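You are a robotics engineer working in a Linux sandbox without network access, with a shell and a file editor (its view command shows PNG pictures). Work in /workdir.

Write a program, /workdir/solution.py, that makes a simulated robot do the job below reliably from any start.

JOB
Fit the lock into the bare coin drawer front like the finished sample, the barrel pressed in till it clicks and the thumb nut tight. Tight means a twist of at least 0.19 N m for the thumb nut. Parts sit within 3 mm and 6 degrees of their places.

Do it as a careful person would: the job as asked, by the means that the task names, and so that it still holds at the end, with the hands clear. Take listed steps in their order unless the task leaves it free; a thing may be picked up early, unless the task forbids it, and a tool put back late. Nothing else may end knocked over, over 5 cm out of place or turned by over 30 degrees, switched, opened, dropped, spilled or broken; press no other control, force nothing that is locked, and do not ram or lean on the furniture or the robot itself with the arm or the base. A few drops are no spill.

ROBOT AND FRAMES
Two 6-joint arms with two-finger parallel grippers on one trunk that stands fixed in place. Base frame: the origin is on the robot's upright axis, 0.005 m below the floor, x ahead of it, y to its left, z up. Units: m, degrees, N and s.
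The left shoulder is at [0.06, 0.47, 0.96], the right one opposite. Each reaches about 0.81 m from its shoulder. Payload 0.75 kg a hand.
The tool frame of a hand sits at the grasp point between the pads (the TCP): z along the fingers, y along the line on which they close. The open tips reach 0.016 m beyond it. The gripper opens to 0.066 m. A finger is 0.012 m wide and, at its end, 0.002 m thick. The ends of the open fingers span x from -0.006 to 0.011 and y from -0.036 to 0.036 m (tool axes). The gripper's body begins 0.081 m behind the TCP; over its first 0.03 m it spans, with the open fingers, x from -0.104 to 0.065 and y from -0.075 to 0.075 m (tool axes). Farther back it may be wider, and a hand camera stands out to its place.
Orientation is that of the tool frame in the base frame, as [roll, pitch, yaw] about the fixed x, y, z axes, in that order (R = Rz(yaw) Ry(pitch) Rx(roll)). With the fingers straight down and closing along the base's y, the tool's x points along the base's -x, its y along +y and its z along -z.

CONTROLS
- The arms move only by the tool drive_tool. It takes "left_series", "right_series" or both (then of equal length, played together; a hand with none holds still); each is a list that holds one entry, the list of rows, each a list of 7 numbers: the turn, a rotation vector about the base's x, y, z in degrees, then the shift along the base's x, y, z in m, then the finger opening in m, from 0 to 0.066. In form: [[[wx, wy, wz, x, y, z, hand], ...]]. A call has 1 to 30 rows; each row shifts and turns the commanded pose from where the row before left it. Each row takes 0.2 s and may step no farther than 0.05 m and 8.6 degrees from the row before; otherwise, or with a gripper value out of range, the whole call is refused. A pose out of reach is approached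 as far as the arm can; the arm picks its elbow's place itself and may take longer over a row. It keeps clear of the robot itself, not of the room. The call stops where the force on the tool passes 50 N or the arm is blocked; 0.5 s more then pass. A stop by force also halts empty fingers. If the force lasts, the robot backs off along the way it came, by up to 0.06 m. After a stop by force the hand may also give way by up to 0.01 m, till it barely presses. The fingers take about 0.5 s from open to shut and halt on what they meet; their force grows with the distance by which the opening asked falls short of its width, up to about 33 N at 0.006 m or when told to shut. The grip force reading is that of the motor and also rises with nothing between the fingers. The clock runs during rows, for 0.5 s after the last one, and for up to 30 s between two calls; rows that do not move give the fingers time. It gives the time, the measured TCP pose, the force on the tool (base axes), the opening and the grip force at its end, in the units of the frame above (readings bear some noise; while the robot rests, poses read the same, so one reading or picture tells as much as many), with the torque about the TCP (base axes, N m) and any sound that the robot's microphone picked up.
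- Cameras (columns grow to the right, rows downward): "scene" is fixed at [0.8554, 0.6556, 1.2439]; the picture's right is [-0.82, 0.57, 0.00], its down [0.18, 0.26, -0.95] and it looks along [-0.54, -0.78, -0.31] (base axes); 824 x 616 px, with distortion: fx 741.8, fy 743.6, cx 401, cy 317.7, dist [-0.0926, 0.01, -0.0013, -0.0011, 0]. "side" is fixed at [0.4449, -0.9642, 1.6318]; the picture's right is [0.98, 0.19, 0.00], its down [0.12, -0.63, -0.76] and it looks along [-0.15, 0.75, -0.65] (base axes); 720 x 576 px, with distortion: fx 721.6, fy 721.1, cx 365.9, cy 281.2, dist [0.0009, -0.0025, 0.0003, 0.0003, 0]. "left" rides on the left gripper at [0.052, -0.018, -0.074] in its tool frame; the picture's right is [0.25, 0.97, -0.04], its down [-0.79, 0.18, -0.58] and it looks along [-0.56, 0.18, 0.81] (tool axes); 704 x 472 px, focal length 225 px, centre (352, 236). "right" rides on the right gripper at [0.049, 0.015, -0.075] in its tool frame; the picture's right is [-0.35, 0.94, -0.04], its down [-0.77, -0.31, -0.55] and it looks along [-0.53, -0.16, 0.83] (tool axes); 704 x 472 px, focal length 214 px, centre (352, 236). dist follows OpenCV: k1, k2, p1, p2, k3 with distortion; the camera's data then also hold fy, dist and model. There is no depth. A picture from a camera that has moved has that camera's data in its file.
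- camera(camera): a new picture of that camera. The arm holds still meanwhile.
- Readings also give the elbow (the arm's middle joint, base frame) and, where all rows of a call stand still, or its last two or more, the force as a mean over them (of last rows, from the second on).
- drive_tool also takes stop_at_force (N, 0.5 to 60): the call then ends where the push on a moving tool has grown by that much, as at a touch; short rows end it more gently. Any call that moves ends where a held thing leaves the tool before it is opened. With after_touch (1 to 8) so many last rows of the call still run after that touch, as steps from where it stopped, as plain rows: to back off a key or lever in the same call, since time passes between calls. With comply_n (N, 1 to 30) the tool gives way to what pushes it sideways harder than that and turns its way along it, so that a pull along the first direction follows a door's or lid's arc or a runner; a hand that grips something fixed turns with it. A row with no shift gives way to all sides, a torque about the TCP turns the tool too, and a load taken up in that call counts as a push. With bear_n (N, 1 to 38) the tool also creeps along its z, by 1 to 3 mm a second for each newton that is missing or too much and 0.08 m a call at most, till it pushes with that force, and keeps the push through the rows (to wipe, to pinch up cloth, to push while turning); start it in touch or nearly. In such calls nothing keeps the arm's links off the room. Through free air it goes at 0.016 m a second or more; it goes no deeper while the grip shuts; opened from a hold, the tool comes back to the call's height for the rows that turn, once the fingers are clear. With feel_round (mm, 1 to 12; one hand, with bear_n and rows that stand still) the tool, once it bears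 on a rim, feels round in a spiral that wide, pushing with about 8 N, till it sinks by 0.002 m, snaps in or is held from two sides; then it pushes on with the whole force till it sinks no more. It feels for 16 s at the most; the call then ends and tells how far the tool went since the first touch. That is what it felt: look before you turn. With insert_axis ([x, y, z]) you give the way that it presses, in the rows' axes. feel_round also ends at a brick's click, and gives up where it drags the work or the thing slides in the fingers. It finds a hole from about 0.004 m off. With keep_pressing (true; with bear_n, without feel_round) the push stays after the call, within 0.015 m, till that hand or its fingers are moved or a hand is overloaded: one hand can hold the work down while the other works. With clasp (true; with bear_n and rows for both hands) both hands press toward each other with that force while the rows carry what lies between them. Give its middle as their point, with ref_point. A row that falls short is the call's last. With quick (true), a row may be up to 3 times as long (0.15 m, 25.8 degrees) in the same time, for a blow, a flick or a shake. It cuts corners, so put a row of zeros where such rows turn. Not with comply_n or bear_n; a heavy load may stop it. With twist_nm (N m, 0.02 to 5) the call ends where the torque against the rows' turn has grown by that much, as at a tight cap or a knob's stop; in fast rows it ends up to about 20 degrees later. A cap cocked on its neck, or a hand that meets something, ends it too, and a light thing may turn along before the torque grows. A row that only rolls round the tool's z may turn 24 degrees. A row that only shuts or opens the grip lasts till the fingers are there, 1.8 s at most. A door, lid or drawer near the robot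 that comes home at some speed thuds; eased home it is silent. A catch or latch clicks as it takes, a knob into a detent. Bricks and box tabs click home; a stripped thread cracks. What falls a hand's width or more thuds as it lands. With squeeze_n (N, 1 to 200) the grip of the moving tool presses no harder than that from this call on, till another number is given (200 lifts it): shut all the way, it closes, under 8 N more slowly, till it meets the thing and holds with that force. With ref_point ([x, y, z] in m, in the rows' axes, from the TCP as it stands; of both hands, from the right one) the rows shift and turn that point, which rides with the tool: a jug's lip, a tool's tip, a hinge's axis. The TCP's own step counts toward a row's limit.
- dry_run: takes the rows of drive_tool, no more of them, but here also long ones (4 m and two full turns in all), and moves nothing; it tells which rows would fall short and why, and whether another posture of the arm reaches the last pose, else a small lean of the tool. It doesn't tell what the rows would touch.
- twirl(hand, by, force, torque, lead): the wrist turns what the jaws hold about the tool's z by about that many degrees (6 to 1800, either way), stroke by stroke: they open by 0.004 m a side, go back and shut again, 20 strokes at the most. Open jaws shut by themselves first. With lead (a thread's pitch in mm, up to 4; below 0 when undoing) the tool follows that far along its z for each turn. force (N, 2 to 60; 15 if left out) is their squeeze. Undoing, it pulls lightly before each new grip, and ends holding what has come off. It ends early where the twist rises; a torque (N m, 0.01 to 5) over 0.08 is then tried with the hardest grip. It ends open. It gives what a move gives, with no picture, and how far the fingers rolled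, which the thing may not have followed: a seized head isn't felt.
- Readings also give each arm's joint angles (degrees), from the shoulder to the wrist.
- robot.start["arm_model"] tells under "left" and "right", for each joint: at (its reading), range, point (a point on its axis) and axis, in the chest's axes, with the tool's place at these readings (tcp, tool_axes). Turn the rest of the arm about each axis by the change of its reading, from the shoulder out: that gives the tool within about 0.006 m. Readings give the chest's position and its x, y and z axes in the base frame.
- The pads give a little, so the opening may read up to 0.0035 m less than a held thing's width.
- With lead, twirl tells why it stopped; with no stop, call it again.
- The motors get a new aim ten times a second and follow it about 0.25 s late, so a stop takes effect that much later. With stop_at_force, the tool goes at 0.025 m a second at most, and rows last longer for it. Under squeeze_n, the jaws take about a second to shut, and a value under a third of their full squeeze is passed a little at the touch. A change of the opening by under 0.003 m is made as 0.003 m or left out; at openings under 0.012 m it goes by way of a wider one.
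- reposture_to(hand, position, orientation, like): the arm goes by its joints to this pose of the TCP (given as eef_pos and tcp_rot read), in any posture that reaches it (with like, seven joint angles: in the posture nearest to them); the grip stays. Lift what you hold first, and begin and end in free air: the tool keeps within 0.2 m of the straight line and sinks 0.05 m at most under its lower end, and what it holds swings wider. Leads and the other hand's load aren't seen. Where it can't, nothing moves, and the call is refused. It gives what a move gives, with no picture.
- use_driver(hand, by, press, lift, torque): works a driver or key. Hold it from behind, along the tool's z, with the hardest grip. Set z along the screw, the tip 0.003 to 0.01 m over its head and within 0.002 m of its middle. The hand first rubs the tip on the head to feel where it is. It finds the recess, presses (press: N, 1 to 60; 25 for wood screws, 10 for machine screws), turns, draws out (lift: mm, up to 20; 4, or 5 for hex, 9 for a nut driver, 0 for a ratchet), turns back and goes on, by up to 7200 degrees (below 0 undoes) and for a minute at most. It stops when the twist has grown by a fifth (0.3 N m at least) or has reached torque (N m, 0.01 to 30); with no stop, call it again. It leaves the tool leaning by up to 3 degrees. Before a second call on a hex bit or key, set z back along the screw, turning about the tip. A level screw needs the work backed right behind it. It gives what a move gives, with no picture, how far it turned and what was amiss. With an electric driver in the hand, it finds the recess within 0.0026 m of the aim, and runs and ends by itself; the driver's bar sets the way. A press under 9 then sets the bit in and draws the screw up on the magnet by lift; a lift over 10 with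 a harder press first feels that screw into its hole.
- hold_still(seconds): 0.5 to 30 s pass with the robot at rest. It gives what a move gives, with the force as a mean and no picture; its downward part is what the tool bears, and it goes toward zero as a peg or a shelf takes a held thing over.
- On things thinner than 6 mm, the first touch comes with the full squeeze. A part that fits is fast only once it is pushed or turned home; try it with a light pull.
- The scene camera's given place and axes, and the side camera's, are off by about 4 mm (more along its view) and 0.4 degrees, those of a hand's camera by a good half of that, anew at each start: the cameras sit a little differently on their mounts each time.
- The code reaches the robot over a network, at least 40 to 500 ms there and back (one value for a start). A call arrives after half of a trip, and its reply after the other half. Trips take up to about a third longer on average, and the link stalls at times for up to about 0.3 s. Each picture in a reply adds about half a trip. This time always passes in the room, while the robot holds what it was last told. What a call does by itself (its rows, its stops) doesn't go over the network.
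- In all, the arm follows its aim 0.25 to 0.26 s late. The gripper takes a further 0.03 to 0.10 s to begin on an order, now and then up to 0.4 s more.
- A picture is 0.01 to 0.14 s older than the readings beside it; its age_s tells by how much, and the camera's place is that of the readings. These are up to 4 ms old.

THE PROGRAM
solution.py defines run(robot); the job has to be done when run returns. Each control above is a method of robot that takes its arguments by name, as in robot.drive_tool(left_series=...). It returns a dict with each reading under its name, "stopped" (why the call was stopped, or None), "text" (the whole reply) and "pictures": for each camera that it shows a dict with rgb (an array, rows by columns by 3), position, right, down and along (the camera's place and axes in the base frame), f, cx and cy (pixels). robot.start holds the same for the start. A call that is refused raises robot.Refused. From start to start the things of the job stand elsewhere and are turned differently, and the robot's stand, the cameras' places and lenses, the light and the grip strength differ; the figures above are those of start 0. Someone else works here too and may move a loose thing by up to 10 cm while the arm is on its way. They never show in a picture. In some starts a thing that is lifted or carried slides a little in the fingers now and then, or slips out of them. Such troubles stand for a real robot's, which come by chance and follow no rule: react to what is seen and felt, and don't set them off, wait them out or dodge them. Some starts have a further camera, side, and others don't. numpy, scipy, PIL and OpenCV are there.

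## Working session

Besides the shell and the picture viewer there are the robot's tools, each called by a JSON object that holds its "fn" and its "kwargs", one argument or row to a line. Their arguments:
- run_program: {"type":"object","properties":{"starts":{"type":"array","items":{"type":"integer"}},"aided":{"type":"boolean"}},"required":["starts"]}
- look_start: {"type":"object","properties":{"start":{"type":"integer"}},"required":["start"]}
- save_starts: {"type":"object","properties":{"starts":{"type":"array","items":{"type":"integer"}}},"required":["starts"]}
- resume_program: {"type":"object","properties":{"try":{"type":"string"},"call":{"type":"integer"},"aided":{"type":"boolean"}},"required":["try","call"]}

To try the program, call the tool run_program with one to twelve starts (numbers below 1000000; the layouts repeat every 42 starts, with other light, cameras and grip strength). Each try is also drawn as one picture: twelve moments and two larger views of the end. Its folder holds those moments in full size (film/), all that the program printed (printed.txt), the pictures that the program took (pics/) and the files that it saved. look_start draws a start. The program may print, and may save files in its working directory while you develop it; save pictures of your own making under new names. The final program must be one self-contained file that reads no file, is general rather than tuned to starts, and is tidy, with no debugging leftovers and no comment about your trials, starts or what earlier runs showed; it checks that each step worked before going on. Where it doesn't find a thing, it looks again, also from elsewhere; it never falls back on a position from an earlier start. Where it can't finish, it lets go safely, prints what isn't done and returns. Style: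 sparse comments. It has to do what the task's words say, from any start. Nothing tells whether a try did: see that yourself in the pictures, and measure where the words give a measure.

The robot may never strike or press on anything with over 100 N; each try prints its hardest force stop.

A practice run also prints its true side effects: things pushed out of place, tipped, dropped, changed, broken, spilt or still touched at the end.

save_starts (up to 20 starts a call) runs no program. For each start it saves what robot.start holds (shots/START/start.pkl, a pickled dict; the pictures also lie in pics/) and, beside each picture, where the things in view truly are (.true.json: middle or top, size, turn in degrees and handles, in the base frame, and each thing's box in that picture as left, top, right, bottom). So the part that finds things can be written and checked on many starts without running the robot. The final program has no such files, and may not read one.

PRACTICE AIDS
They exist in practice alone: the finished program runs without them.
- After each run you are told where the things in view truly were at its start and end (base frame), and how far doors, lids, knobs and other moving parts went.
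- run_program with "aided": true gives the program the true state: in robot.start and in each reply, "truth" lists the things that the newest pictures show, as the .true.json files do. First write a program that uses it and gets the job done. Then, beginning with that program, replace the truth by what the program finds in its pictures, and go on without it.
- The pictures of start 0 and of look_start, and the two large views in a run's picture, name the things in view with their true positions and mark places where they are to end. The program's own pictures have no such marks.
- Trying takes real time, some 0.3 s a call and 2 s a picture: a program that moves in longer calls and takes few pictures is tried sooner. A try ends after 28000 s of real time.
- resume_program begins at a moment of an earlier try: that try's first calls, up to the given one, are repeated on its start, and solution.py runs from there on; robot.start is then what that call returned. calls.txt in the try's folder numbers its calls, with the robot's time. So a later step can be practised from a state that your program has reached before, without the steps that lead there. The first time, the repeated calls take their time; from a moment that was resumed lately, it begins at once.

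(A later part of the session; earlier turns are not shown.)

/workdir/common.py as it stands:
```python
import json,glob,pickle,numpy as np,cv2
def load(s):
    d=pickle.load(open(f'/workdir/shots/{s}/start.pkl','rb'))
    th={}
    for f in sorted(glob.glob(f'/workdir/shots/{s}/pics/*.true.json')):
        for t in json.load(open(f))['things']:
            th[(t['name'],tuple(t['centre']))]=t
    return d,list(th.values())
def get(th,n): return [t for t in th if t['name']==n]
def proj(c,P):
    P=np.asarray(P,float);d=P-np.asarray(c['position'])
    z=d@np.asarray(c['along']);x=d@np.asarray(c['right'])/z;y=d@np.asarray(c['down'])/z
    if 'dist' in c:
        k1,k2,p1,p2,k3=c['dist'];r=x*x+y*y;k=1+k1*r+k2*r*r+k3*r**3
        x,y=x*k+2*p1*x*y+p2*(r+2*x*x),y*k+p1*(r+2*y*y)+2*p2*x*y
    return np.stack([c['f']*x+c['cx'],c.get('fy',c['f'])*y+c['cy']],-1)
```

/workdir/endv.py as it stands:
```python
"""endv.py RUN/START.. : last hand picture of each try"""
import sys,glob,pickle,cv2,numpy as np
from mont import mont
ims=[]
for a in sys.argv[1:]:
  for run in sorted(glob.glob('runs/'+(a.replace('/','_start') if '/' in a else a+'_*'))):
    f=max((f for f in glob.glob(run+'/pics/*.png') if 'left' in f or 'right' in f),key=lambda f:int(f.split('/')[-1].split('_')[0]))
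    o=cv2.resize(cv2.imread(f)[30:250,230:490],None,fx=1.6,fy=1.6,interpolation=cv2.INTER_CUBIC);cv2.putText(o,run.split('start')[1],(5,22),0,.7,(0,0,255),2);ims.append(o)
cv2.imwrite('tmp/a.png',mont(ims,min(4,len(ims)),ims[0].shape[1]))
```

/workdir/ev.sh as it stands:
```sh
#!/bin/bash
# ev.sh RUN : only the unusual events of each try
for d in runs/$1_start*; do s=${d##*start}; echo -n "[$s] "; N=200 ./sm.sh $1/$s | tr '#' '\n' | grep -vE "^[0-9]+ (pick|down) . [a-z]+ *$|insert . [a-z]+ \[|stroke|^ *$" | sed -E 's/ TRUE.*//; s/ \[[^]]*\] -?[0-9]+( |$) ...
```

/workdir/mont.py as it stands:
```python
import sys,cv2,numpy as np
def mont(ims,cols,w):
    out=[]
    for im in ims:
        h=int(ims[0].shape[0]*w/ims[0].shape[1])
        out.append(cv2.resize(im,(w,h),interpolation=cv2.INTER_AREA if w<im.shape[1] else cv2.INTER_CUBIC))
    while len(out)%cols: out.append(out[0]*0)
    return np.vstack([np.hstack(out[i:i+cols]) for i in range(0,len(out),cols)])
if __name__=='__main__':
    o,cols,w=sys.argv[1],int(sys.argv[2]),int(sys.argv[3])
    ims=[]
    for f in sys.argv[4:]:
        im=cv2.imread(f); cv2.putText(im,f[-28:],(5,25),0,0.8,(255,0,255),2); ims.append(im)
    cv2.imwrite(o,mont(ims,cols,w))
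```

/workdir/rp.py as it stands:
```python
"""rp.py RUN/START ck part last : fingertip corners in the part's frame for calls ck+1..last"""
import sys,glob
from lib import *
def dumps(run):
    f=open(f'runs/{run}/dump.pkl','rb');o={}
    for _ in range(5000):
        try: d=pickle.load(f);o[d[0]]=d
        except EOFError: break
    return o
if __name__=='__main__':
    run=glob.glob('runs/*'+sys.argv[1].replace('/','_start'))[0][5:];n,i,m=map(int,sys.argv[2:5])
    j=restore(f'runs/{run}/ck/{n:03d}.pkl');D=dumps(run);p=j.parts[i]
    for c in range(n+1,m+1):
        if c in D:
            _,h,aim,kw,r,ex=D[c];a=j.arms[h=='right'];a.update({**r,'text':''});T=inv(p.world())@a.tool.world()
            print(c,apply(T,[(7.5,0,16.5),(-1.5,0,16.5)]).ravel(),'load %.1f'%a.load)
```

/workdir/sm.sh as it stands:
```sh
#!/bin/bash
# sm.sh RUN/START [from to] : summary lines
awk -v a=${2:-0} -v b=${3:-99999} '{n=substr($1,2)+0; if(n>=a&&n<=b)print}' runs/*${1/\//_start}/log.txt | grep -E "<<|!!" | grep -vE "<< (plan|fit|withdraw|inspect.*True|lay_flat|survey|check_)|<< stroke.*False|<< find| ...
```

{"fn": "run_program", "kwargs": {
  "starts": [127,128,129,130,132,135,136,137,138,140,142,143],
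  "aided": true
}}

```text
start 127: the program ran to its end; ended at 971 s after 699 calls; force stops 0; side effects: none; picture: runs/035_start127/film.png
truly, at the start (base frame, m): bare coin drawer front middle [0.465, 0.091, 0.862], turned -76.0 degrees; locking bar middle [0.38, -0.088, 0.868], turned -111.0 degrees; locking bar middle [0.422, -0.085, 0.868], turned -104.0 degrees; lock cam middle [0.4, -0.228, 0.868], turned 77.0 degrees; lock barrel middle [0.429, -0.152, 0.877], turned 37.0 degrees; thumb nut middle [0.374, -0.154, 0.865], turned -155.0 degrees; green parts tray middle [0.403, -0.14, 0.861], turned -93.0 degrees; laundry token middle [0.604, -0.128, 0.859], turned 89.0 degrees; lock sample middle [0.448, 0.329, 0.882], turned -98.0 degrees; laundry token middle [0.608, -0.072, 0.859], turned 94.0 degrees; laundry token middle [0.616, -0.1, 0.859], turned -125.0 degrees; laundry token middle [0.641, -0.137, 0.859], turned -56.0 degrees; dollar coin middle [0.622, -0.035, 0.859], turned 109.0 degrees; quarter coin middle [0.638, -0.069, 0.859], turned 125.0 degrees; coin tray middle [0.648, -0.071, 0.861], turned 78.0 degrees; dollar coin middle [0.655, -0.092, 0.859], turned -93.0 degrees
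truly, at the end (base frame, m): bare coin drawer front middle [0.445, 0.111, 0.862], turned -81.0 degrees; locking bar middle [0.477, 0.084, 0.876], turned -81.0 degrees; locking bar middle [0.414, 0.137, 0.876], turned 99.0 degrees; lock cam middle [0.445, 0.111, 0.88], turned -82.0 degrees; lock barrel middle [0.445, 0.111, 0.878], turned 96.0 degrees; thumb nut middle [0.445, 0.111, 0.89], turned 58.0 degrees; lock sample middle [0.448, 0.329, 0.882], turned -98.0 degrees; green parts tray middle [0.403, -0.14, 0.861], turned -93.0 degrees; room key card middle [0.625, 0.294, 0.854], turned -149.0 degrees; room key card middle [0.626, 0.201, 0.854], turned -118.0 degrees
The lock is fitted and its nut is tight.

start 128: the program ran to its end; ended at 976 s after 813 calls; force stops 0; side effects: none; picture: runs/035_start128/film.png
truly, at the start (base frame, m): bare coin drawer front middle [0.427, 0.211, 0.862], turned -99.0 degrees; locking bar middle [0.409, -0.046, 0.868], turned -37.0 degrees; locking bar middle [0.475, -0.017, 0.868], turned 73.0 degrees; lock cam middle [0.488, -0.152, 0.869], turned 99.0 degrees; lock barrel middle [0.482, -0.077, 0.877], turned -16.0 degrees; thumb nut middle [0.42, -0.107, 0.865], turned 11.0 degrees; green parts tray middle [0.457, -0.079, 0.861], turned -70.0 degrees; lock sample middle [0.421, 0.404, 0.88], turned -72.0 degrees; room key card middle [0.576, 0.264, 0.855], turned -16.0 degrees; laundry token middle [0.623, 0.121, 0.859], turned 178.0 degrees; dollar coin middle [0.615, 0.089, 0.859], turned 120.0 degrees; laundry token middle [0.608, 0.053, 0.859], turned 106.0 degrees; quarter coin middle [0.653, 0.119, 0.859], turned 98.0 degrees; quarter coin middle [0.648, 0.09, 0.859], turned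 13.0 degrees; laundry token middle [0.615, 0.001, 0.859], turned 100.0 degrees; quarter coin middle [0.638, 0.061, 0.859], turned 136.0 degrees
truly, at the end (base frame, m): bare coin drawer front middle [0.431, 0.206, 0.862], turned -107.0 degrees; locking bar middle [0.446, 0.17, 0.875], turned -107.0 degrees; locking bar middle [0.415, 0.241, 0.875], turned 73.0 degrees; lock cam middle [0.431, 0.206, 0.879], turned -108.0 degrees; lock barrel middle [0.431, 0.206, 0.877], turned 71.0 degrees; thumb nut middle [0.431, 0.206, 0.888], turned -17.0 degrees; lock sample middle [0.421, 0.404, 0.88], turned -72.0 degrees; room key card middle [0.576, 0.264, 0.855], turned -16.0 degrees; room key card middle [0.592, 0.457, 0.855], turned -66.0 degrees; green parts tray middle [0.46, -0.075, 0.861], turned -71.0 degrees; lint brush middle [0.68, 0.343, 0.871], turned 97.0 degrees
The lock is fitted and its nut is tight.

start 129: the program ran to its end; ended at 932 s after 849 calls; force stops 0; side effects: none; picture: runs/035_start129/film.png
truly, at the start (base frame, m): bare coin drawer front middle [0.393, 0.215, 0.862], turned -84.0 degrees; locking bar middle [0.367, 0.008, 0.868], turned -32.0 degrees; locking bar middle [0.427, 0.047, 0.868], turned -85.0 degrees; lock cam middle [0.418, -0.101, 0.869], turned -73.0 degrees; lock barrel middle [0.43, -0.02, 0.877], turned 139.0 degrees; thumb nut middle [0.351, -0.051, 0.865], turned 21.0 degrees; green parts tray middle [0.405, -0.026, 0.861], turned -83.0 degrees; lock sample middle [0.379, 0.404, 0.881], turned -124.0 degrees; room key card middle [0.549, 0.26, 0.854], turned -131.0 degrees; laundry token middle [0.611, 0.028, 0.859], turned 104.0 degrees; laundry token middle [0.6, 0.081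, 0.859], turned 110.0 degrees; laundry token middle [0.614, 0.057, 0.859], turned -109.0 degrees; dollar coin middle [0.604, 0.12, 0.859], turned 125.0 degrees; laundry token middle [0.609, 0.154, 0.859], turned -178.0 degrees; quarter coin middle [0.627, 0.092, 0.859], turned 140.0 degrees; laundry token middle [0.647, 0.028, 0.859], turned -41.0 degrees
truly, at the end (base frame, m): 
The lock is fitted and its nut is tight.

start 130: the program ran to its end; ended at 849 s after 698 calls; force stops 0; side effects: none; picture: runs/035_start130/film.png
truly, at the start (base frame, m): bare coin drawer front middle [0.47, 0.173, 0.865], turned -81.0 degrees; locking bar middle [0.43, 0.003, 0.871], turned -57.0 degrees; locking bar middle [0.49, 0.006, 0.871], turned -113.0 degrees; lock cam middle [0.438, -0.136, 0.87], turned 113.0 degrees; lock barrel middle [0.465, -0.074, 0.88], turned -126.0 degrees; thumb nut middle [0.389, -0.072, 0.867], turned -20.0 degrees; lock sample middle [0.419, 0.37, 0.885], turned -95.0 degrees; room key card middle [0.579, 0.276, 0.856], turned -49.0 degrees; room key card middle [0.592, 0.43, 0.856], turned -91.0 degrees; laundry token middle [0.639, 0.124, 0.861], turned 175.0 degrees; dollar coin middle [0.63, 0.089, 0.861], turned 118.0 degrees; green parts tray middle [0.449, -0.05, 0.862], turned -95.0 degrees; laundry token middle [0.621, 0.049, 0.861], turned 103.0 degrees; quarter coin middle [0.669, 0.121, 0.861], turned 96.0 degrees; quarter coin middle [0.662, 0.089, 0.861], turned 11.0 degrees; quarter coin middle [0.651, 0.057, 0.861], turned 133.0 degrees
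truly, at the end (base frame, m): bare coin drawer front middle [0.47, 0.175, 0.865], turned -83.0 degrees; locking bar middle [0.502, 0.146, 0.879], turned -82.0 degrees; locking bar middle [0.438, 0.203, 0.879], turned 97.0 degrees; lock cam middle [0.47, 0.175, 0.883], turned 97.0 degrees; lock barrel middle [0.47, 0.175, 0.881], turned 6.0 degrees; thumb nut middle [0.47, 0.175, 0.894], turned 6.0 degrees; lock sample middle [0.419, 0.37, 0.885], turned -95.0 degrees; room key card middle [0.579, 0.276, 0.856], turned -49.0 degrees; room key card middle [0.592, 0.43, 0.856], turned -91.0 degrees; green parts tray middle [0.448, -0.05, 0.862], turned -95.0 degrees
The lock is fitted and its nut is tight.

start 132: the program ran to its end; ended at 877 s after 732 calls; force stops 0; side effects: none; picture: runs/035_start132/film.png
truly, at the start (base frame, m): bare coin drawer front middle [0.405, 0.135, 0.877], turned -68.0 degrees; locking bar middle [0.419, -0.038, 0.882], turned -155.0 degrees; locking bar middle [0.476, -0.025, 0.882], turned 107.0 degrees; lock cam middle [0.442, -0.17, 0.882], turned -84.0 degrees; lock barrel middle [0.448, -0.107, 0.892], turned 107.0 degrees; thumb nut middle [0.407, -0.095, 0.879], turned -143.0 degrees; green parts tray middle [0.438, -0.088, 0.875], turned -87.0 degrees; lock sample middle [0.376, 0.352, 0.896], turned -110.0 degrees; room key card middle [0.519, 0.239, 0.869], turned -28.0 degrees; room key card middle [0.522, 0.349, 0.869], turned -97.0 degrees; laundry token middle [0.608, 0.109, 0.873], turned -176.0 degrees; dollar coin middle [0.604, 0.076, 0.873], turned 127.0 degrees; laundry token middle [0.6, 0.038, 0.873], turned 112.0 degrees; quarter coin middle [0.637, 0.111, 0.873], turned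 104.0 degrees; laundry token middle [0.613, -0.014, 0.873], turned 106.0 degrees; quarter coin middle [0.635, 0.081, 0.873], turned 19.0 degrees
truly, at the end (base frame, m): bare coin drawer front middle [0.404, 0.148, 0.877], turned -78.0 degrees; locking bar middle [0.436, 0.123, 0.89], turned -78.0 degrees; locking bar middle [0.372, 0.172, 0.89], turned 102.0 degrees; lock cam middle [0.404, 0.148, 0.894], turned 102.0 degrees; lock barrel middle [0.404, 0.148, 0.892], turned -171.0 degrees; thumb nut middle [0.404, 0.147, 0.904], turned 114.0 degrees; lock sample middle [0.376, 0.352, 0.896], turned -110.0 degrees; room key card middle [0.522, 0.349, 0.869], turned -97.0 degrees; room key card middle [0.519, 0.239, 0.869], turned -28.0 degrees; dosing cup middle [0.633, 0.397, 0.902], turned 72.0 degrees; green parts tray middle [0.438, -0.088, 0.875], turned -87.0 degrees; lint brush middle [0.667, 0.26, 0.886], turned 134.0 degrees
The lock is fitted and its nut is tight.

start 135: the program ran to its end; ended at 1189 s after 982 calls; force stops 0; side effects: none; picture: runs/035_start135/film.png
truly, at the start (base frame, m): bare coin drawer front middle [0.464, 0.087, 0.862], turned -85.0 degrees; locking bar middle [0.366, -0.1, 0.868], turned -127.0 degrees; locking bar middle [0.453, -0.112, 0.868], turned -109.0 degrees; lock cam middle [0.4, -0.243, 0.87], turned -120.0 degrees; lock barrel middle [0.448, -0.21, 0.877], turned 172.0 degrees; thumb nut middle [0.378, -0.177, 0.865], turned -123.0 degrees; green parts tray middle [0.406, -0.166, 0.862], turned -93.0 degrees; laundry token middle [0.607, -0.12, 0.859], turned 89.0 degrees; lock sample middle [0.465, 0.317, 0.881], turned -75.0 degrees; laundry token middle [0.617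, -0.094, 0.859], turned -125.0 degrees; laundry token middle [0.609, -0.068, 0.859], turned 95.0 degrees; laundry token middle [0.642, -0.129, 0.859], turned -56.0 degrees; quarter coin middle [0.668, -0.144, 0.859], turned -167.0 degrees; quarter coin middle [0.639, -0.066, 0.859], turned 125.0 degrees; dollar coin middle [0.623, -0.034, 0.859], turned 109.0 degrees; dollar coin middle [0.656, -0.087, 0.859], turned -93.0 degrees
truly, at the end (base frame, m): bare coin drawer front middle [0.449, 0.101, 0.862], turned -98.0 degrees; locking bar middle [0.428, 0.133, 0.875], turned 82.0 degrees; locking bar middle [0.47, 0.067, 0.875], turned -98.0 degrees; lock cam middle [0.449, 0.1, 0.879], turned 81.0 degrees; lock barrel middle [0.449, 0.1, 0.877], turned -100.0 degrees; thumb nut middle [0.449, 0.1, 0.888], turned 145.0 degrees; lock sample middle [0.465, 0.317, 0.881], turned -75.0 degrees; green parts tray middle [0.409, -0.161, 0.862], turned -93.0 degrees; room key card middle [0.621, 0.318, 0.855], turned -70.0 degrees
The lock is fitted and its nut is tight.

start 136: the program ran to its end; ended at 975 s after 772 calls; force stops 0; side effects: none; picture: runs/035_start136/film.png
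truly, at the start (base frame, m): 
truly, at the end (base frame, m): 
The lock is fitted and its nut is tight.

start 137: the program ran to its end; ended at 941 s after 811 calls; force stops 0; side effects: none; picture: runs/035_start137/film.png
truly, at the start (base frame, m): bare coin drawer front middle [0.46, 0.165, 0.871], turned -78.0 degrees; locking bar middle [0.428, 0.001, 0.877], turned -139.0 degrees; locking bar middle [0.482, -0.024, 0.877], turned 8.0 degrees; lock cam middle [0.424, -0.141, 0.878], turned -104.0 degrees; lock barrel middle [0.463, -0.067, 0.886], turned 27.0 degrees; thumb nut middle [0.415, -0.072, 0.874], turned -137.0 degrees; green parts tray middle [0.436, -0.067, 0.87], turned -100.0 degrees; lock sample middle [0.484, 0.354, 0.89], turned -91.0 degrees; room key card middle [0.616, 0.221, 0.864], turned -66.0 degrees; dollar coin middle [0.64, 0.054, 0.868], turned 114.0 degrees; laundry token middle [0.651, 0.086, 0.868], turned 171.0 degrees; laundry token middle [0.628, 0.018, 0.868], turned 99.0 degrees; room key card middle [0.645, 0.317, 0.864], turned 100.0 degrees; laundry token middle [0.638, -0.008, 0.868], turned -120.0 degrees; laundry token middle [0.629, -0.036, 0.868], turned 93.0 degrees; quarter coin middle [0.658, 0.023, 0.868], turned 129.0 degrees
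truly, at the end (base frame, m): bare coin drawer front middle [0.457, 0.167, 0.871], turned -81.0 degrees; locking bar middle [0.487, 0.141, 0.885], turned -80.0 degrees; locking bar middle [0.427, 0.192, 0.885], turned 99.0 degrees; lock cam middle [0.457, 0.166, 0.888], turned 98.0 degrees; lock barrel middle [0.457, 0.167, 0.886], turned 96.0 degrees; thumb nut middle [0.457, 0.166, 0.898], turned 180.0 degrees; lock sample middle [0.484, 0.354, 0.89], turned -91.0 degrees; green parts tray middle [0.438, -0.068, 0.87], turned -100.0 degrees; room key card middle [0.645, 0.317, 0.864], turned 100.0 degrees; room key card middle [0.616, 0.221, 0.864], turned -66.0 degrees
The lock is fitted and its nut is tight.

start 138: the program ran to its end; ended at 1098 s after 888 calls; force stops 0; side effects: none; picture: runs/035_start138/film.png
truly, at the start (base frame, m): bare coin drawer front middle [0.428, 0.15, 0.873], turned -95.0 degrees; locking bar middle [0.402, -0.051, 0.879], turned -51.0 degrees; locking bar middle [0.452, -0.11, 0.879], turned -103.0 degrees; lock cam middle [0.372, -0.226, 0.88], turned 88.0 degrees; lock barrel middle [0.407, -0.188, 0.888], turned 3.0 degrees; thumb nut middle [0.336, -0.146, 0.876], turned 41.0 degrees; green parts tray middle [0.4, -0.14, 0.872], turned -105.0 degrees; lock sample middle [0.413, 0.358, 0.891], turned -77.0 degrees; laundry token middle [0.574, -0.086, 0.87], turned 97.0 degrees; laundry token middle [0.569, -0.033, 0.87], turned 102.0 degrees; laundry token middle [0.582, -0.058, 0.87], turned -117.0 degrees; laundry token middle [0.614, -0.091, 0.87], turned -48.0 degrees; dollar coin middle [0.579, 0.003, 0.87], turned 117.0 degrees; laundry token middle [0.589, 0.035, 0.87], turned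 174.0 degrees; quarter coin middle [0.6, -0.027, 0.87], turned 133.0 degrees; coin tray middle [0.612, -0.028, 0.872], turned 86.0 degrees
truly, at the end (base frame, m): bare coin drawer front middle [0.431, 0.155, 0.873], turned -100.0 degrees; locking bar middle [0.45, 0.122, 0.886], turned -100.0 degrees; locking bar middle [0.411, 0.188, 0.886], turned 80.0 degrees; lock cam middle [0.43, 0.154, 0.89], turned -100.0 degrees; lock barrel middle [0.43, 0.155, 0.888], turned 79.0 degrees; thumb nut middle [0.43, 0.154, 0.899], turned 62.0 degrees; lock sample middle [0.413, 0.358, 0.891], turned -77.0 degrees; green parts tray middle [0.4, -0.14, 0.872], turned -105.0 degrees; room key card middle [0.626, 0.354, 0.866], turned -120.0 degrees; room key card middle [0.621, 0.219, 0.866], turned -64.0 degrees; dosing cup middle [0.699, 0.371, 0.9], turned 48.0 degrees
The lock is fitted and its nut is tight.

start 140: the program ran to its end; ended at 763 s after 652 calls; force stops 0; side effects: none; picture: runs/035_start140/film.png
truly, at the start (base frame, m): bare coin drawer front middle [0.426, -0.097, 0.868], turned -94.0 degrees; locking bar middle [0.361, -0.23, 0.874], turned 99.0 degrees; locking bar middle [0.409, -0.221, 0.874], turned 89.0 degrees; lock cam middle [0.384, -0.362, 0.875], turned -60.0 degrees; lock barrel middle [0.417, -0.303, 0.883], turned -20.0 degrees; thumb nut middle [0.338, -0.312, 0.871], turned -113.0 degrees; green parts tray middle [0.391, -0.292, 0.867], turned -95.0 degrees; laundry token middle [0.579, -0.246, 0.866], turned 95.0 degrees; lock sample middle [0.426, 0.202, 0.887], turned -117.0 degrees; laundry token middle [0.588, -0.216, 0.866], turned -119.0 degrees; laundry token middle [0.576, -0.188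, 0.866], turned 101.0 degrees; laundry token middle [0.62, -0.253, 0.866], turned -50.0 degrees; quarter coin middle [0.651, -0.266, 0.866], turned -161.0 degrees; quarter coin middle [0.609, -0.181, 0.866], turned 131.0 degrees; dollar coin middle [0.63, -0.204, 0.866], turned -87.0 degrees; dollar coin middle [0.588, -0.147, 0.866], turned 116.0 degrees
truly, at the end (base frame, m): bare coin drawer front middle [0.415, -0.106, 0.868], turned -94.0 degrees; locking bar middle [0.392, -0.075, 0.882], turned 86.0 degrees; locking bar middle [0.439, -0.137, 0.882], turned -94.0 degrees; lock cam middle [0.416, -0.106, 0.886], turned -94.0 degrees; lock barrel middle [0.416, -0.106, 0.884], turned -5.0 degrees; thumb nut middle [0.416, -0.106, 0.895], turned -10.0 degrees; green parts tray middle [0.392, -0.292, 0.867], turned -95.0 degrees; lock sample middle [0.426, 0.202, 0.887], turned -117.0 degrees; laundry token middle [0.579, -0.246, 0.866], turned 95.0 degrees; laundry token middle [0.588, -0.216, 0.866], turned -119.0 degrees; laundry token middle [0.576, -0.188, 0.866], turned 101.0 degrees; laundry token middle [0.62, -0.253, 0.866], turned -50.0 degrees; quarter coin middle [0.609, -0.181, 0.866], turned 131.0 degrees; dollar coin middle [0.588, -0.147, 0.866], turned 116.0 degrees; room key card middle [0.578, 0.127, 0.861], turned -133.0 degrees; quarter coin middle [0.651, -0.266, 0.866], turned -161.0 degrees
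The lock is fitted and its nut is tight.

start 142: the program ran to its end; ended at 962 s after 685 calls; force stops 0; side effects: none; picture: runs/035_start142/film.png
truly, at the start (base frame, m): bare coin drawer front middle [0.466, 0.164, 0.863], turned -123.0 degrees; locking bar middle [0.374, -0.049, 0.869], turned 97.0 degrees; locking bar middle [0.43, -0.019, 0.869], turned 100.0 degrees; lock cam middle [0.414, -0.172, 0.87], turned 90.0 degrees; lock barrel middle [0.438, -0.092, 0.878], turned 96.0 degrees; thumb nut middle [0.373, -0.13, 0.866], turned -172.0 degrees; lock sample middle [0.415, 0.369, 0.882], turned -80.0 degrees; green parts tray middle [0.411, -0.096, 0.862], turned -88.0 degrees; room key card middle [0.603, 0.239, 0.856], turned -76.0 degrees; room key card middle [0.594, 0.425, 0.856], turned 87.0 degrees; lint brush middle [0.71, 0.254, 0.878], turned 111.0 degrees; laundry token middle [0.63, 0.086, 0.861], turned 176.0 degrees; dollar coin middle [0.621, 0.054, 0.861], turned 119.0 degrees; quarter coin middle [0.659, 0.083, 0.861], turned 97.0 degrees; laundry token middle [0.619, -0.035, 0.861], turned 98.0 degrees; laundry token middle [0.613, 0.017, 0.861], turned 104.0 degrees
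truly, at the end (base frame, m): bare coin drawer front middle [0.463, 0.164, 0.863], turned -141.0 degrees; locking bar middle [0.47, 0.203, 0.877], turned 40.0 degrees; locking bar middle [0.456, 0.125, 0.877], turned -141.0 degrees; lock cam middle [0.463, 0.164, 0.881], turned -142.0 degrees; lock barrel middle [0.463, 0.164, 0.878], turned 127.0 degrees; thumb nut middle [0.464, 0.164, 0.89], turned 123.0 degrees; lock sample middle [0.415, 0.369, 0.882], turned -80.0 degrees; green parts tray middle [0.411, -0.096, 0.862], turned -88.0 degrees; room key card middle [0.594, 0.425, 0.856], turned 87.0 degrees; room key card middle [0.603, 0.239, 0.856], turned -76.0 degrees
The lock is fitted and its nut is tight.

start 143: the program ran to its end; ended at 963 s after 800 calls; force stops 0; side effects: none; picture: runs/035_start143/film.png
truly, at the start (base frame, m): bare coin drawer front middle [0.374, 0.093, 0.869], turned -99.0 degrees; locking bar middle [0.346, -0.141, 0.875], turned -103.0 degrees; locking bar middle [0.416, -0.132, 0.875], turned -82.0 degrees; lock cam middle [0.405, -0.3, 0.875], turned -69.0 degrees; lock barrel middle [0.423, -0.233, 0.885], turned -139.0 degrees; thumb nut middle [0.366, -0.231, 0.872], turned 75.0 degrees; green parts tray middle [0.395, -0.216, 0.867], turned -81.0 degrees; laundry token middle [0.581, -0.131, 0.866], turned 104.0 degrees; lock sample middle [0.379, 0.285, 0.89], turned -83.0 degrees; laundry token middle [0.586, -0.103, 0.866], turned -110.0 degrees; laundry token middle [0.57, -0.081, 0.866], turned 110.0 degrees; laundry token middle [0.622, -0.13, 0.866], turned -41.0 degrees; quarter coin middle [0.6, -0.071, 0.866], turned 140.0 degrees; quarter coin middle [0.653, -0.138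, 0.866], turned -152.0 degrees; dollar coin middle [0.575, -0.044, 0.866], turned 125.0 degrees; dollar coin middle [0.624, -0.087, 0.866], turned -78.0 degrees
truly, at the end (base frame, m): 
The lock is fitted and its nut is tight.
```

```bash
cd /workdir; C=520 ./ev.sh 035 2>&1 | grep .
```

```text
[127] 29 draw_near ;685 push_back ;691 upright [0.1 0.3 29.7 -0.2 0.3 0.0] turns 6.52 ;
[128] 805 upright [-0.2 -0.7 29.6 0.3 -0.2 0.0] turns 6.25 ;
[129] 210 insert L bar False [33.6 27.4 12.0 -0.1 -0.1 -0.4] ;267 insert L bar False [33.6 26.9 12.0 -0.1 -0.1 -0.0] ;841 upright [-0.0 0.5 29.6 0.5 -0.2 -0.0] turns 6.97 ;
[130] 691 upright [0.2 0.6 29.9 0.4 0.8 0.0] turns 5.98 ;
[132] 724 upright [0.3 0.5 29.4 0.3 0.6 -0.0] turns 6.39 ;
[135] 31 draw_near ;176 press_shoulders L ;205 pick L bar False ;263 insert L bar False [-34.2 -27.7 12.1 0.0 0.1 179.6] ;411 insert L bar False [33.8 26.9 12.0 -0.0 -0.1 -0.3] ;968 push_back ;975 upright [0.2 0.7 29.9 -0.1 0.7 0.0] turns 7.33 ;
[136] 9 search front ;215 pick L bar False ;221 search bar ;764 upright [-1.1 -0.1 30.1 1.3 2.8 0.0] turns 6.31 ;
[137] 246 travel/move !! SLIP ;247 insert L bar False ;251 search bar ;803 upright [0.2 0.2 29.5 0.3 0.2 0.0] turns 7.18 ;
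[138] 119 rise/move !! SLIP ;121 pick L bar False ;126 search bar ;148 rise/move !! SLIP ;150 pick L bar False ;155 search bar ;174 rise/move !! SLIP ;175 pick R bar False ;182 search bar ;256 pick R bar False ;260 search bar PROP16;298 search bar ;346 rise/move !! SLIP ;347 pick L bar False ;351 search bar ;458 rise/move !! SLIP ;460 pick L cam False ;464 search cam ;484 travel/move !! SLIP ;485 insert L cam False ;492 search cam PROP14;512 pick L cam False ;517 search cam ;880 upright [-0.8 0.3 29.7 -0.5 -1.1 0.0] turn
[140] 56 pick R bar False ;61 search bar ;160 insert R bar False [34.4 26.4 11.9 0.0 0.0 -0.3] ;644 upright [0.5 -0.7 30.7 0.5 -0.3 -0.0] turns 5.83 ;
[142] 677 upright [0.7 -0.1 30.1 0.0 0.5 0.0] turns 5.28 ;
[143] 327 pick L cam False ;333 search cam ;792 upright [-0.2 -1.0 29.6 -0.6 -0.2 -0.0] turns 7.24 ;
```

```bash
cd /workdir; cat tq.py | head -20; K=16 python tq.py 035 2>&1 | cut -c1-260; K=16 python tq.py 032 2>&1 | cut -c1-260; python endv.py 035/129 035/136 035/143
```

```text
"""tq.py RUN... : wrist torque free-running by load, and last steps (cNm/N@angle,z)"""
import sys,glob,re
from lib import *
from rp import dumps
for a in sys.argv[1:]:
  for run in sorted(glob.glob('runs/*'+a.replace('/','_start')+('' if '/' in a else '_*'))):
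    D=dumps(run[5:]);ns=[int(l.split()[0][1:]) for l in open(run+'/log.txt') if re.search('(stroke|tighten)/turn',l)]
    if not ns: continue
    R=[]
    for n in ns:
        _,h,aim,kw,r,ex=D[n];Rm=Rotation.from_euler('xyz',r[h+'_tcp_rot'],degrees=True).as_matrix();p=np.array(r[h+'_eef_pos']);o=p[:2]-(0.06,0.47 if h=='left' else -0.47)
        R.append((n,-Rm[:,2]@r[h+'_moment']*100,np.r_[-0.2*o/norm(o),1]@r[h+'_contact_force'],r[h+'_joint angles'][6],p[2]*1000))
    R=np.array(R);f=R[R[:,1]<12][:-2];i=max(np.flatnonzero(R[:,1]>14)[0]-1 if (R[:,1]>14).any() else 0,len(R)-int(os.environ.get('K',11)))
    print(run[5:],'free %.1f+-%.1f hi-load %.1f |'%(f[:,1].mean(),f[:,1].std(),f[f[:,2]>11,1].mean()),*['%.0f/%.0f@%.0f'%(t,l,q-R[i,3]) for n,t,l,q,z in R[i:]],'dz%.1f'%(R[-3,4]-R[i,4]))
035_start127 free 2.4+-2.5 hi-load 2.6 | 2/13@0 16/12@-16 23/19@-19 29/21@-23 30/22@-26 33/23@-30 37/22@-34 40/23@-38 39/22@-41 43/21@-45 9/18@-44 -6/12@-41 dz-4.1
035_start128 free 2.8+-3.0 hi-load 4.0 | 7/11@0 17/12@-15 22/16@-19 28/21@-23 27/23@-27 40/23@-30 34/26@-35 40/26@-38 40/25@-42 49/24@-46 -0/21@-45 -1/14@-43 dz-1.4
035_start129 free 3.1+-4.0 hi-load 4.7 | 14/12@0 31/8@292 39/13@289 34/17@285 47/20@281 -8/20@282 -15/14@284 dz-0.4
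035_start130 free 3.5+-3.2 hi-load 5.1 | 11/10@0 20/11@-15 25/16@-19 30/16@-22 36/20@-26 37/20@-30 47/22@-34 -9/17@-33 -25/15@-32 dz-0.4
035_start132 free 3.0+-3.0 hi-load 3.6 | 7/12@0 19/12@-15 29/18@-19 35/21@-23 35/22@-27 29/23@-31 23/22@-36 10/22@-40 -2/22@-45 31/18@-59 33/9@31 36/15@27 42/20@23 -16/19@24 -26/17@26 dz-0.4
035_start135 free 3.5+-2.5 hi-load 4.6 | 9/12@0 22/11@-15 28/17@-19 31/19@-22 36/22@-26 21/22@-31 41/24@-33 36/25@-38 35/24@-42 34/27@-46 -20/24@-46 -22/18@-43 dz-1.3
035_start136 free 3.2+-2.4 hi-load 3.4 | 10/9@0 19/12@-15 23/17@-19 31/22@-22 33/22@-26 38/23@-30 45/24@-34 -4/20@-33 -11/17@-31 dz-0.4
035_start137 free 3.0+-2.4 hi-load 3.4 | 8/12@0 25/15@-16 33/17@-19 34/22@-23 38/24@-26 40/24@-30 42/25@-34 46/23@-38 6/19@-37 -7/14@-35 dz-1.4
035_start138 free 3.7+-3.0 hi-load 4.2 | 12/11@0 18/7@-15 23/12@-19 26/17@-22 35/20@-26 35/21@-29 40/24@-33 46/24@-36 -7/18@-36 -16/15@-34 dz-0.1
035_start140 free 2.8+-2.4 hi-load 3.0 | 9/12@0 25/14@15 29/18@19 36/21@22 39/20@26 45/25@30 -4/16@29 -13/14@27 dz-0.4
035_start142 free 2.5+-3.4 hi-load 5.6 | 18/21@0 18/21@-4 21/22@-8 22/26@-12 24/23@-16 25/23@-19 26/28@-22 26/10@270 32/15@266 26/18@262 23/21@257 31/26@254 36/31@250 43/34@246 -2/31@247 -17/27@248 dz-0.2
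035_start143 free 5.5+-2.5 hi-load 6.1 | 12/14@0 26/11@-15 28/19@-18 34/22@-22 38/22@-26 49/25@-30 -2/20@-29 -14/15@-27 dz0.1
032_start104 free 3.0+-3.2 hi-load 5.8 | 24/23@0 29/25@-4 30/23@-8 40/26@-12 30/23@-16 40/23@-20 29/30@-24 27/29@-29 19/31@-32 15/5@250 25/11@247 32/17@243 27/24@239 44/28@235 -12/25@236 -16/19@238 dz-1.2
032_start141 free 3.4+-2.2 hi-load 4.2 | 7/9@0 27/11@16 32/17@19 33/20@23 38/22@27 40/24@31 39/22@35 35/23@39 5/18@37 4/15@35 dz-4.3
032_start42 free 4.7+-2.5 hi-load 5.1 | 5/11@0 5/11@-16 9/11@-18 2/6@275 4/7@259 11/10@243 9/12@227 6/11@211 4/11@194 4/11@179 12/12@164 34/13@149 36/18@146 42/22@142 -9/17@142 -22/15@144 dz2.3
032_start49 free 4.8+-2.6 hi-load 4.8 | 9/12@0 24/9@-15 29/15@-19 33/21@-22 38/20@-26 43/21@-29 -8/18@-29 -17/16@-27 dz-0.2
032_start55 free 3.9+-2.3 hi-load 4.6 | 12/12@0 19/10@-16 11/13@-20 14/16@-24 6/22@-28 22/16@-42 25/20@-46 26/23@-50 29/23@-54 35/24@-57 39/24@-61 42/23@-65 -11/17@-64 -13/13@-62 dz-0.4
032_start62 free 4.1+-2.8 hi-load 5.7 | 13/10@0 15/10@-16 25/16@-20 23/17@-23 25/20@-27 30/23@-30 36/26@-34 46/22@-38 -10/17@-38 -18/14@-36 dz-1.5
032_start63 free 4.1+-2.6 hi-load 5.7 | 8/12@0 22/10@295 27/15@292 23/20@287 24/23@284 26/24@280 34/24@276 36/23@272 34/23@268 37/27@264 37/30@260 40/31@256 -16/27@256 -25/23@259 dz-3.0
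032_start65 free 3.4+-2.8 hi-load 5.1 | 11/10@0 17/9@-15 27/15@-19 30/20@-23 32/21@-27 37/22@-30 44/27@-34 3/19@-33 -7/17@-30 dz-0.7
032_start77 free 3.6+-2.2 hi-load 4.4 | 11/11@0 20/10@15 30/13@19 31/19@22 40/21@26 42/24@30 36/21@34 45/25@38 -2/17@37 -11/14@35 dz-1.2
032_start89 free 3.0+-2.6 hi-load 2.6 | 10/11@0 23/12@-15 26/18@-18 26/19@-22 31/23@-26 42/21@-29 -14/17@-29 -17/11@-26 dz-0.5
032_start92 free 3.5+-4.0 hi-load 4.0 | 18/25@0 20/23@-4 18/23@-8 23/25@-11 32/23@-15 36/24@-19 41/24@-22 46/24@-26 -10/18@-26 -18/14@-24 34/8@204 15/16@198 24/20@194 46/21@192 -10/16@192 -23/16@193 dz3.1
032_start99 free 3.6+-2.5 hi-load 4.1 | 14/11@0 24/12@-15 31/17@-19 32/21@-22 36/20@-26 40/23@-30 41/24@-33 40/24@-37 -10/21@-37 -25/17@-35 dz-0.1
```

View /workdir/tmp/a.png

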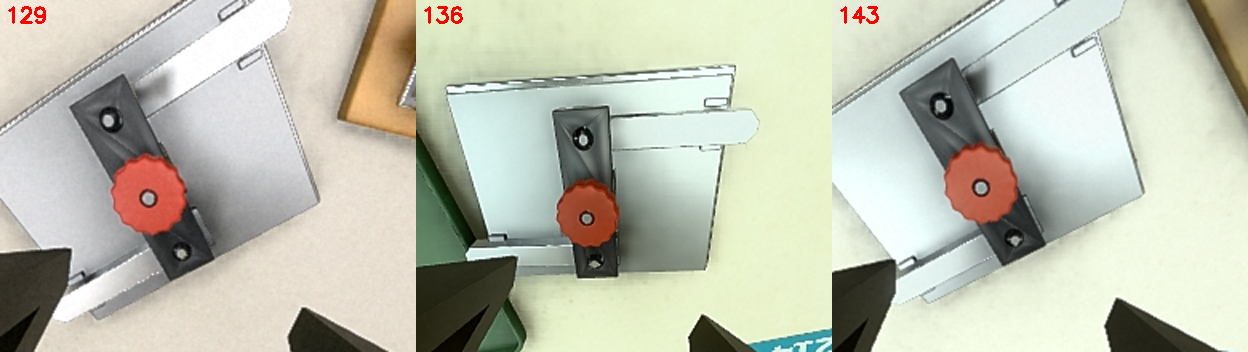

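```bash
cd /workdir; grep -ho "heard[^']*" runs/03[0-5]_start*/log.txt | sed -E 's/[0-9.]+//g' | sort | uniq -c | sort -rn | head
```

```text
     42 heard: snap
      5 heard: thud
```

```bash
cd /workdir; rm -rf old/src_035; cp -r src old/src_035; python - <<'E'
from common import load,get
s,th=load(14)
for t in th:
    if 'lock' in t['name'] or 'front' in t['name'] or 'nut' in t['name']: print(t)
E
ls runs/035_start140/pics | head -12; python - <<'E'
import glob,cv2,numpy as np
fs=sorted(glob.glob('/workdir/runs/035_start130/pics/*.png'))
print(len(fs))
a=cv2.imread(fs[4]);b=cv2.imread(fs[-1]);cv2.imwrite('/workdir/tmp/a.png',np.hstack([a,b]))
E
```

```text
{'name': 'bare coin drawer front', 'centre': [0.426, -0.097, 0.868], 'size': [0.118, 0.088, 0.016], 'yaw': -94.0, 'tilt': 0, 'foot_top_z': [0.86, 0.876], 'box': [393, 308, 477, 369]}
{'name': 'locking bar', 'centre': [0.361, -0.23, 0.874], 'size': [0.073, 0.011, 0.02], 'yaw': 99.0, 'tilt': 0, 'foot_top_z': [0.864, 0.884], 'box': [489, 380, 539, 395]}
{'name': 'locking bar', 'centre': [0.409, -0.221, 0.874], 'size': [0.073, 0.011, 0.02], 'yaw': 89.0, 'tilt': 0, 'foot_top_z': [0.864, 0.884], 'box': [488, 351, 536, 372]}
{'name': 'lock cam', 'centre': [0.384, -0.362, 0.875], 'size': [0.021, 0.069, 0.006], 'yaw': -60.0, 'tilt': 0, 'foot_top_z': [0.872, 0.878], 'box': [588, 373, 623, 415]}
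{'name': 'lock barrel', 'centre': [0.417, -0.303, 0.883], 'size': [0.019, 0.019, 0.037], 'yaw': -20.0, 'tilt': 0, 'foot_top_z': [0.864, 0.902], 'box': [557, 355, 576, 377]}
{'name': 'thumb nut', 'centre': [0.338, -0.312, 0.871], 'size': [0.025, 0.025, 0.013], 'yaw': -113.0, 'tilt': 0, 'foot_top_z': [0.864, 0.878], 'box': [559, 403, 578, 420]}
{'name': 'lock sample', 'centre': [0.426, 0.202, 0.887], 'size': [0.149, 0.131, 0.052], 'yaw': -117.0, 'tilt': 0, 'foot_top_z': [0.86, 0.913], 'box': [206, 257, 320, 339]}
000_left.json
000_left.png
000_right.json
000_right.png
000_scene.json
000_scene.png
000_side.json
000_side.png
004_right.json
004_right.png
006_right.json
006_right.png
77
```

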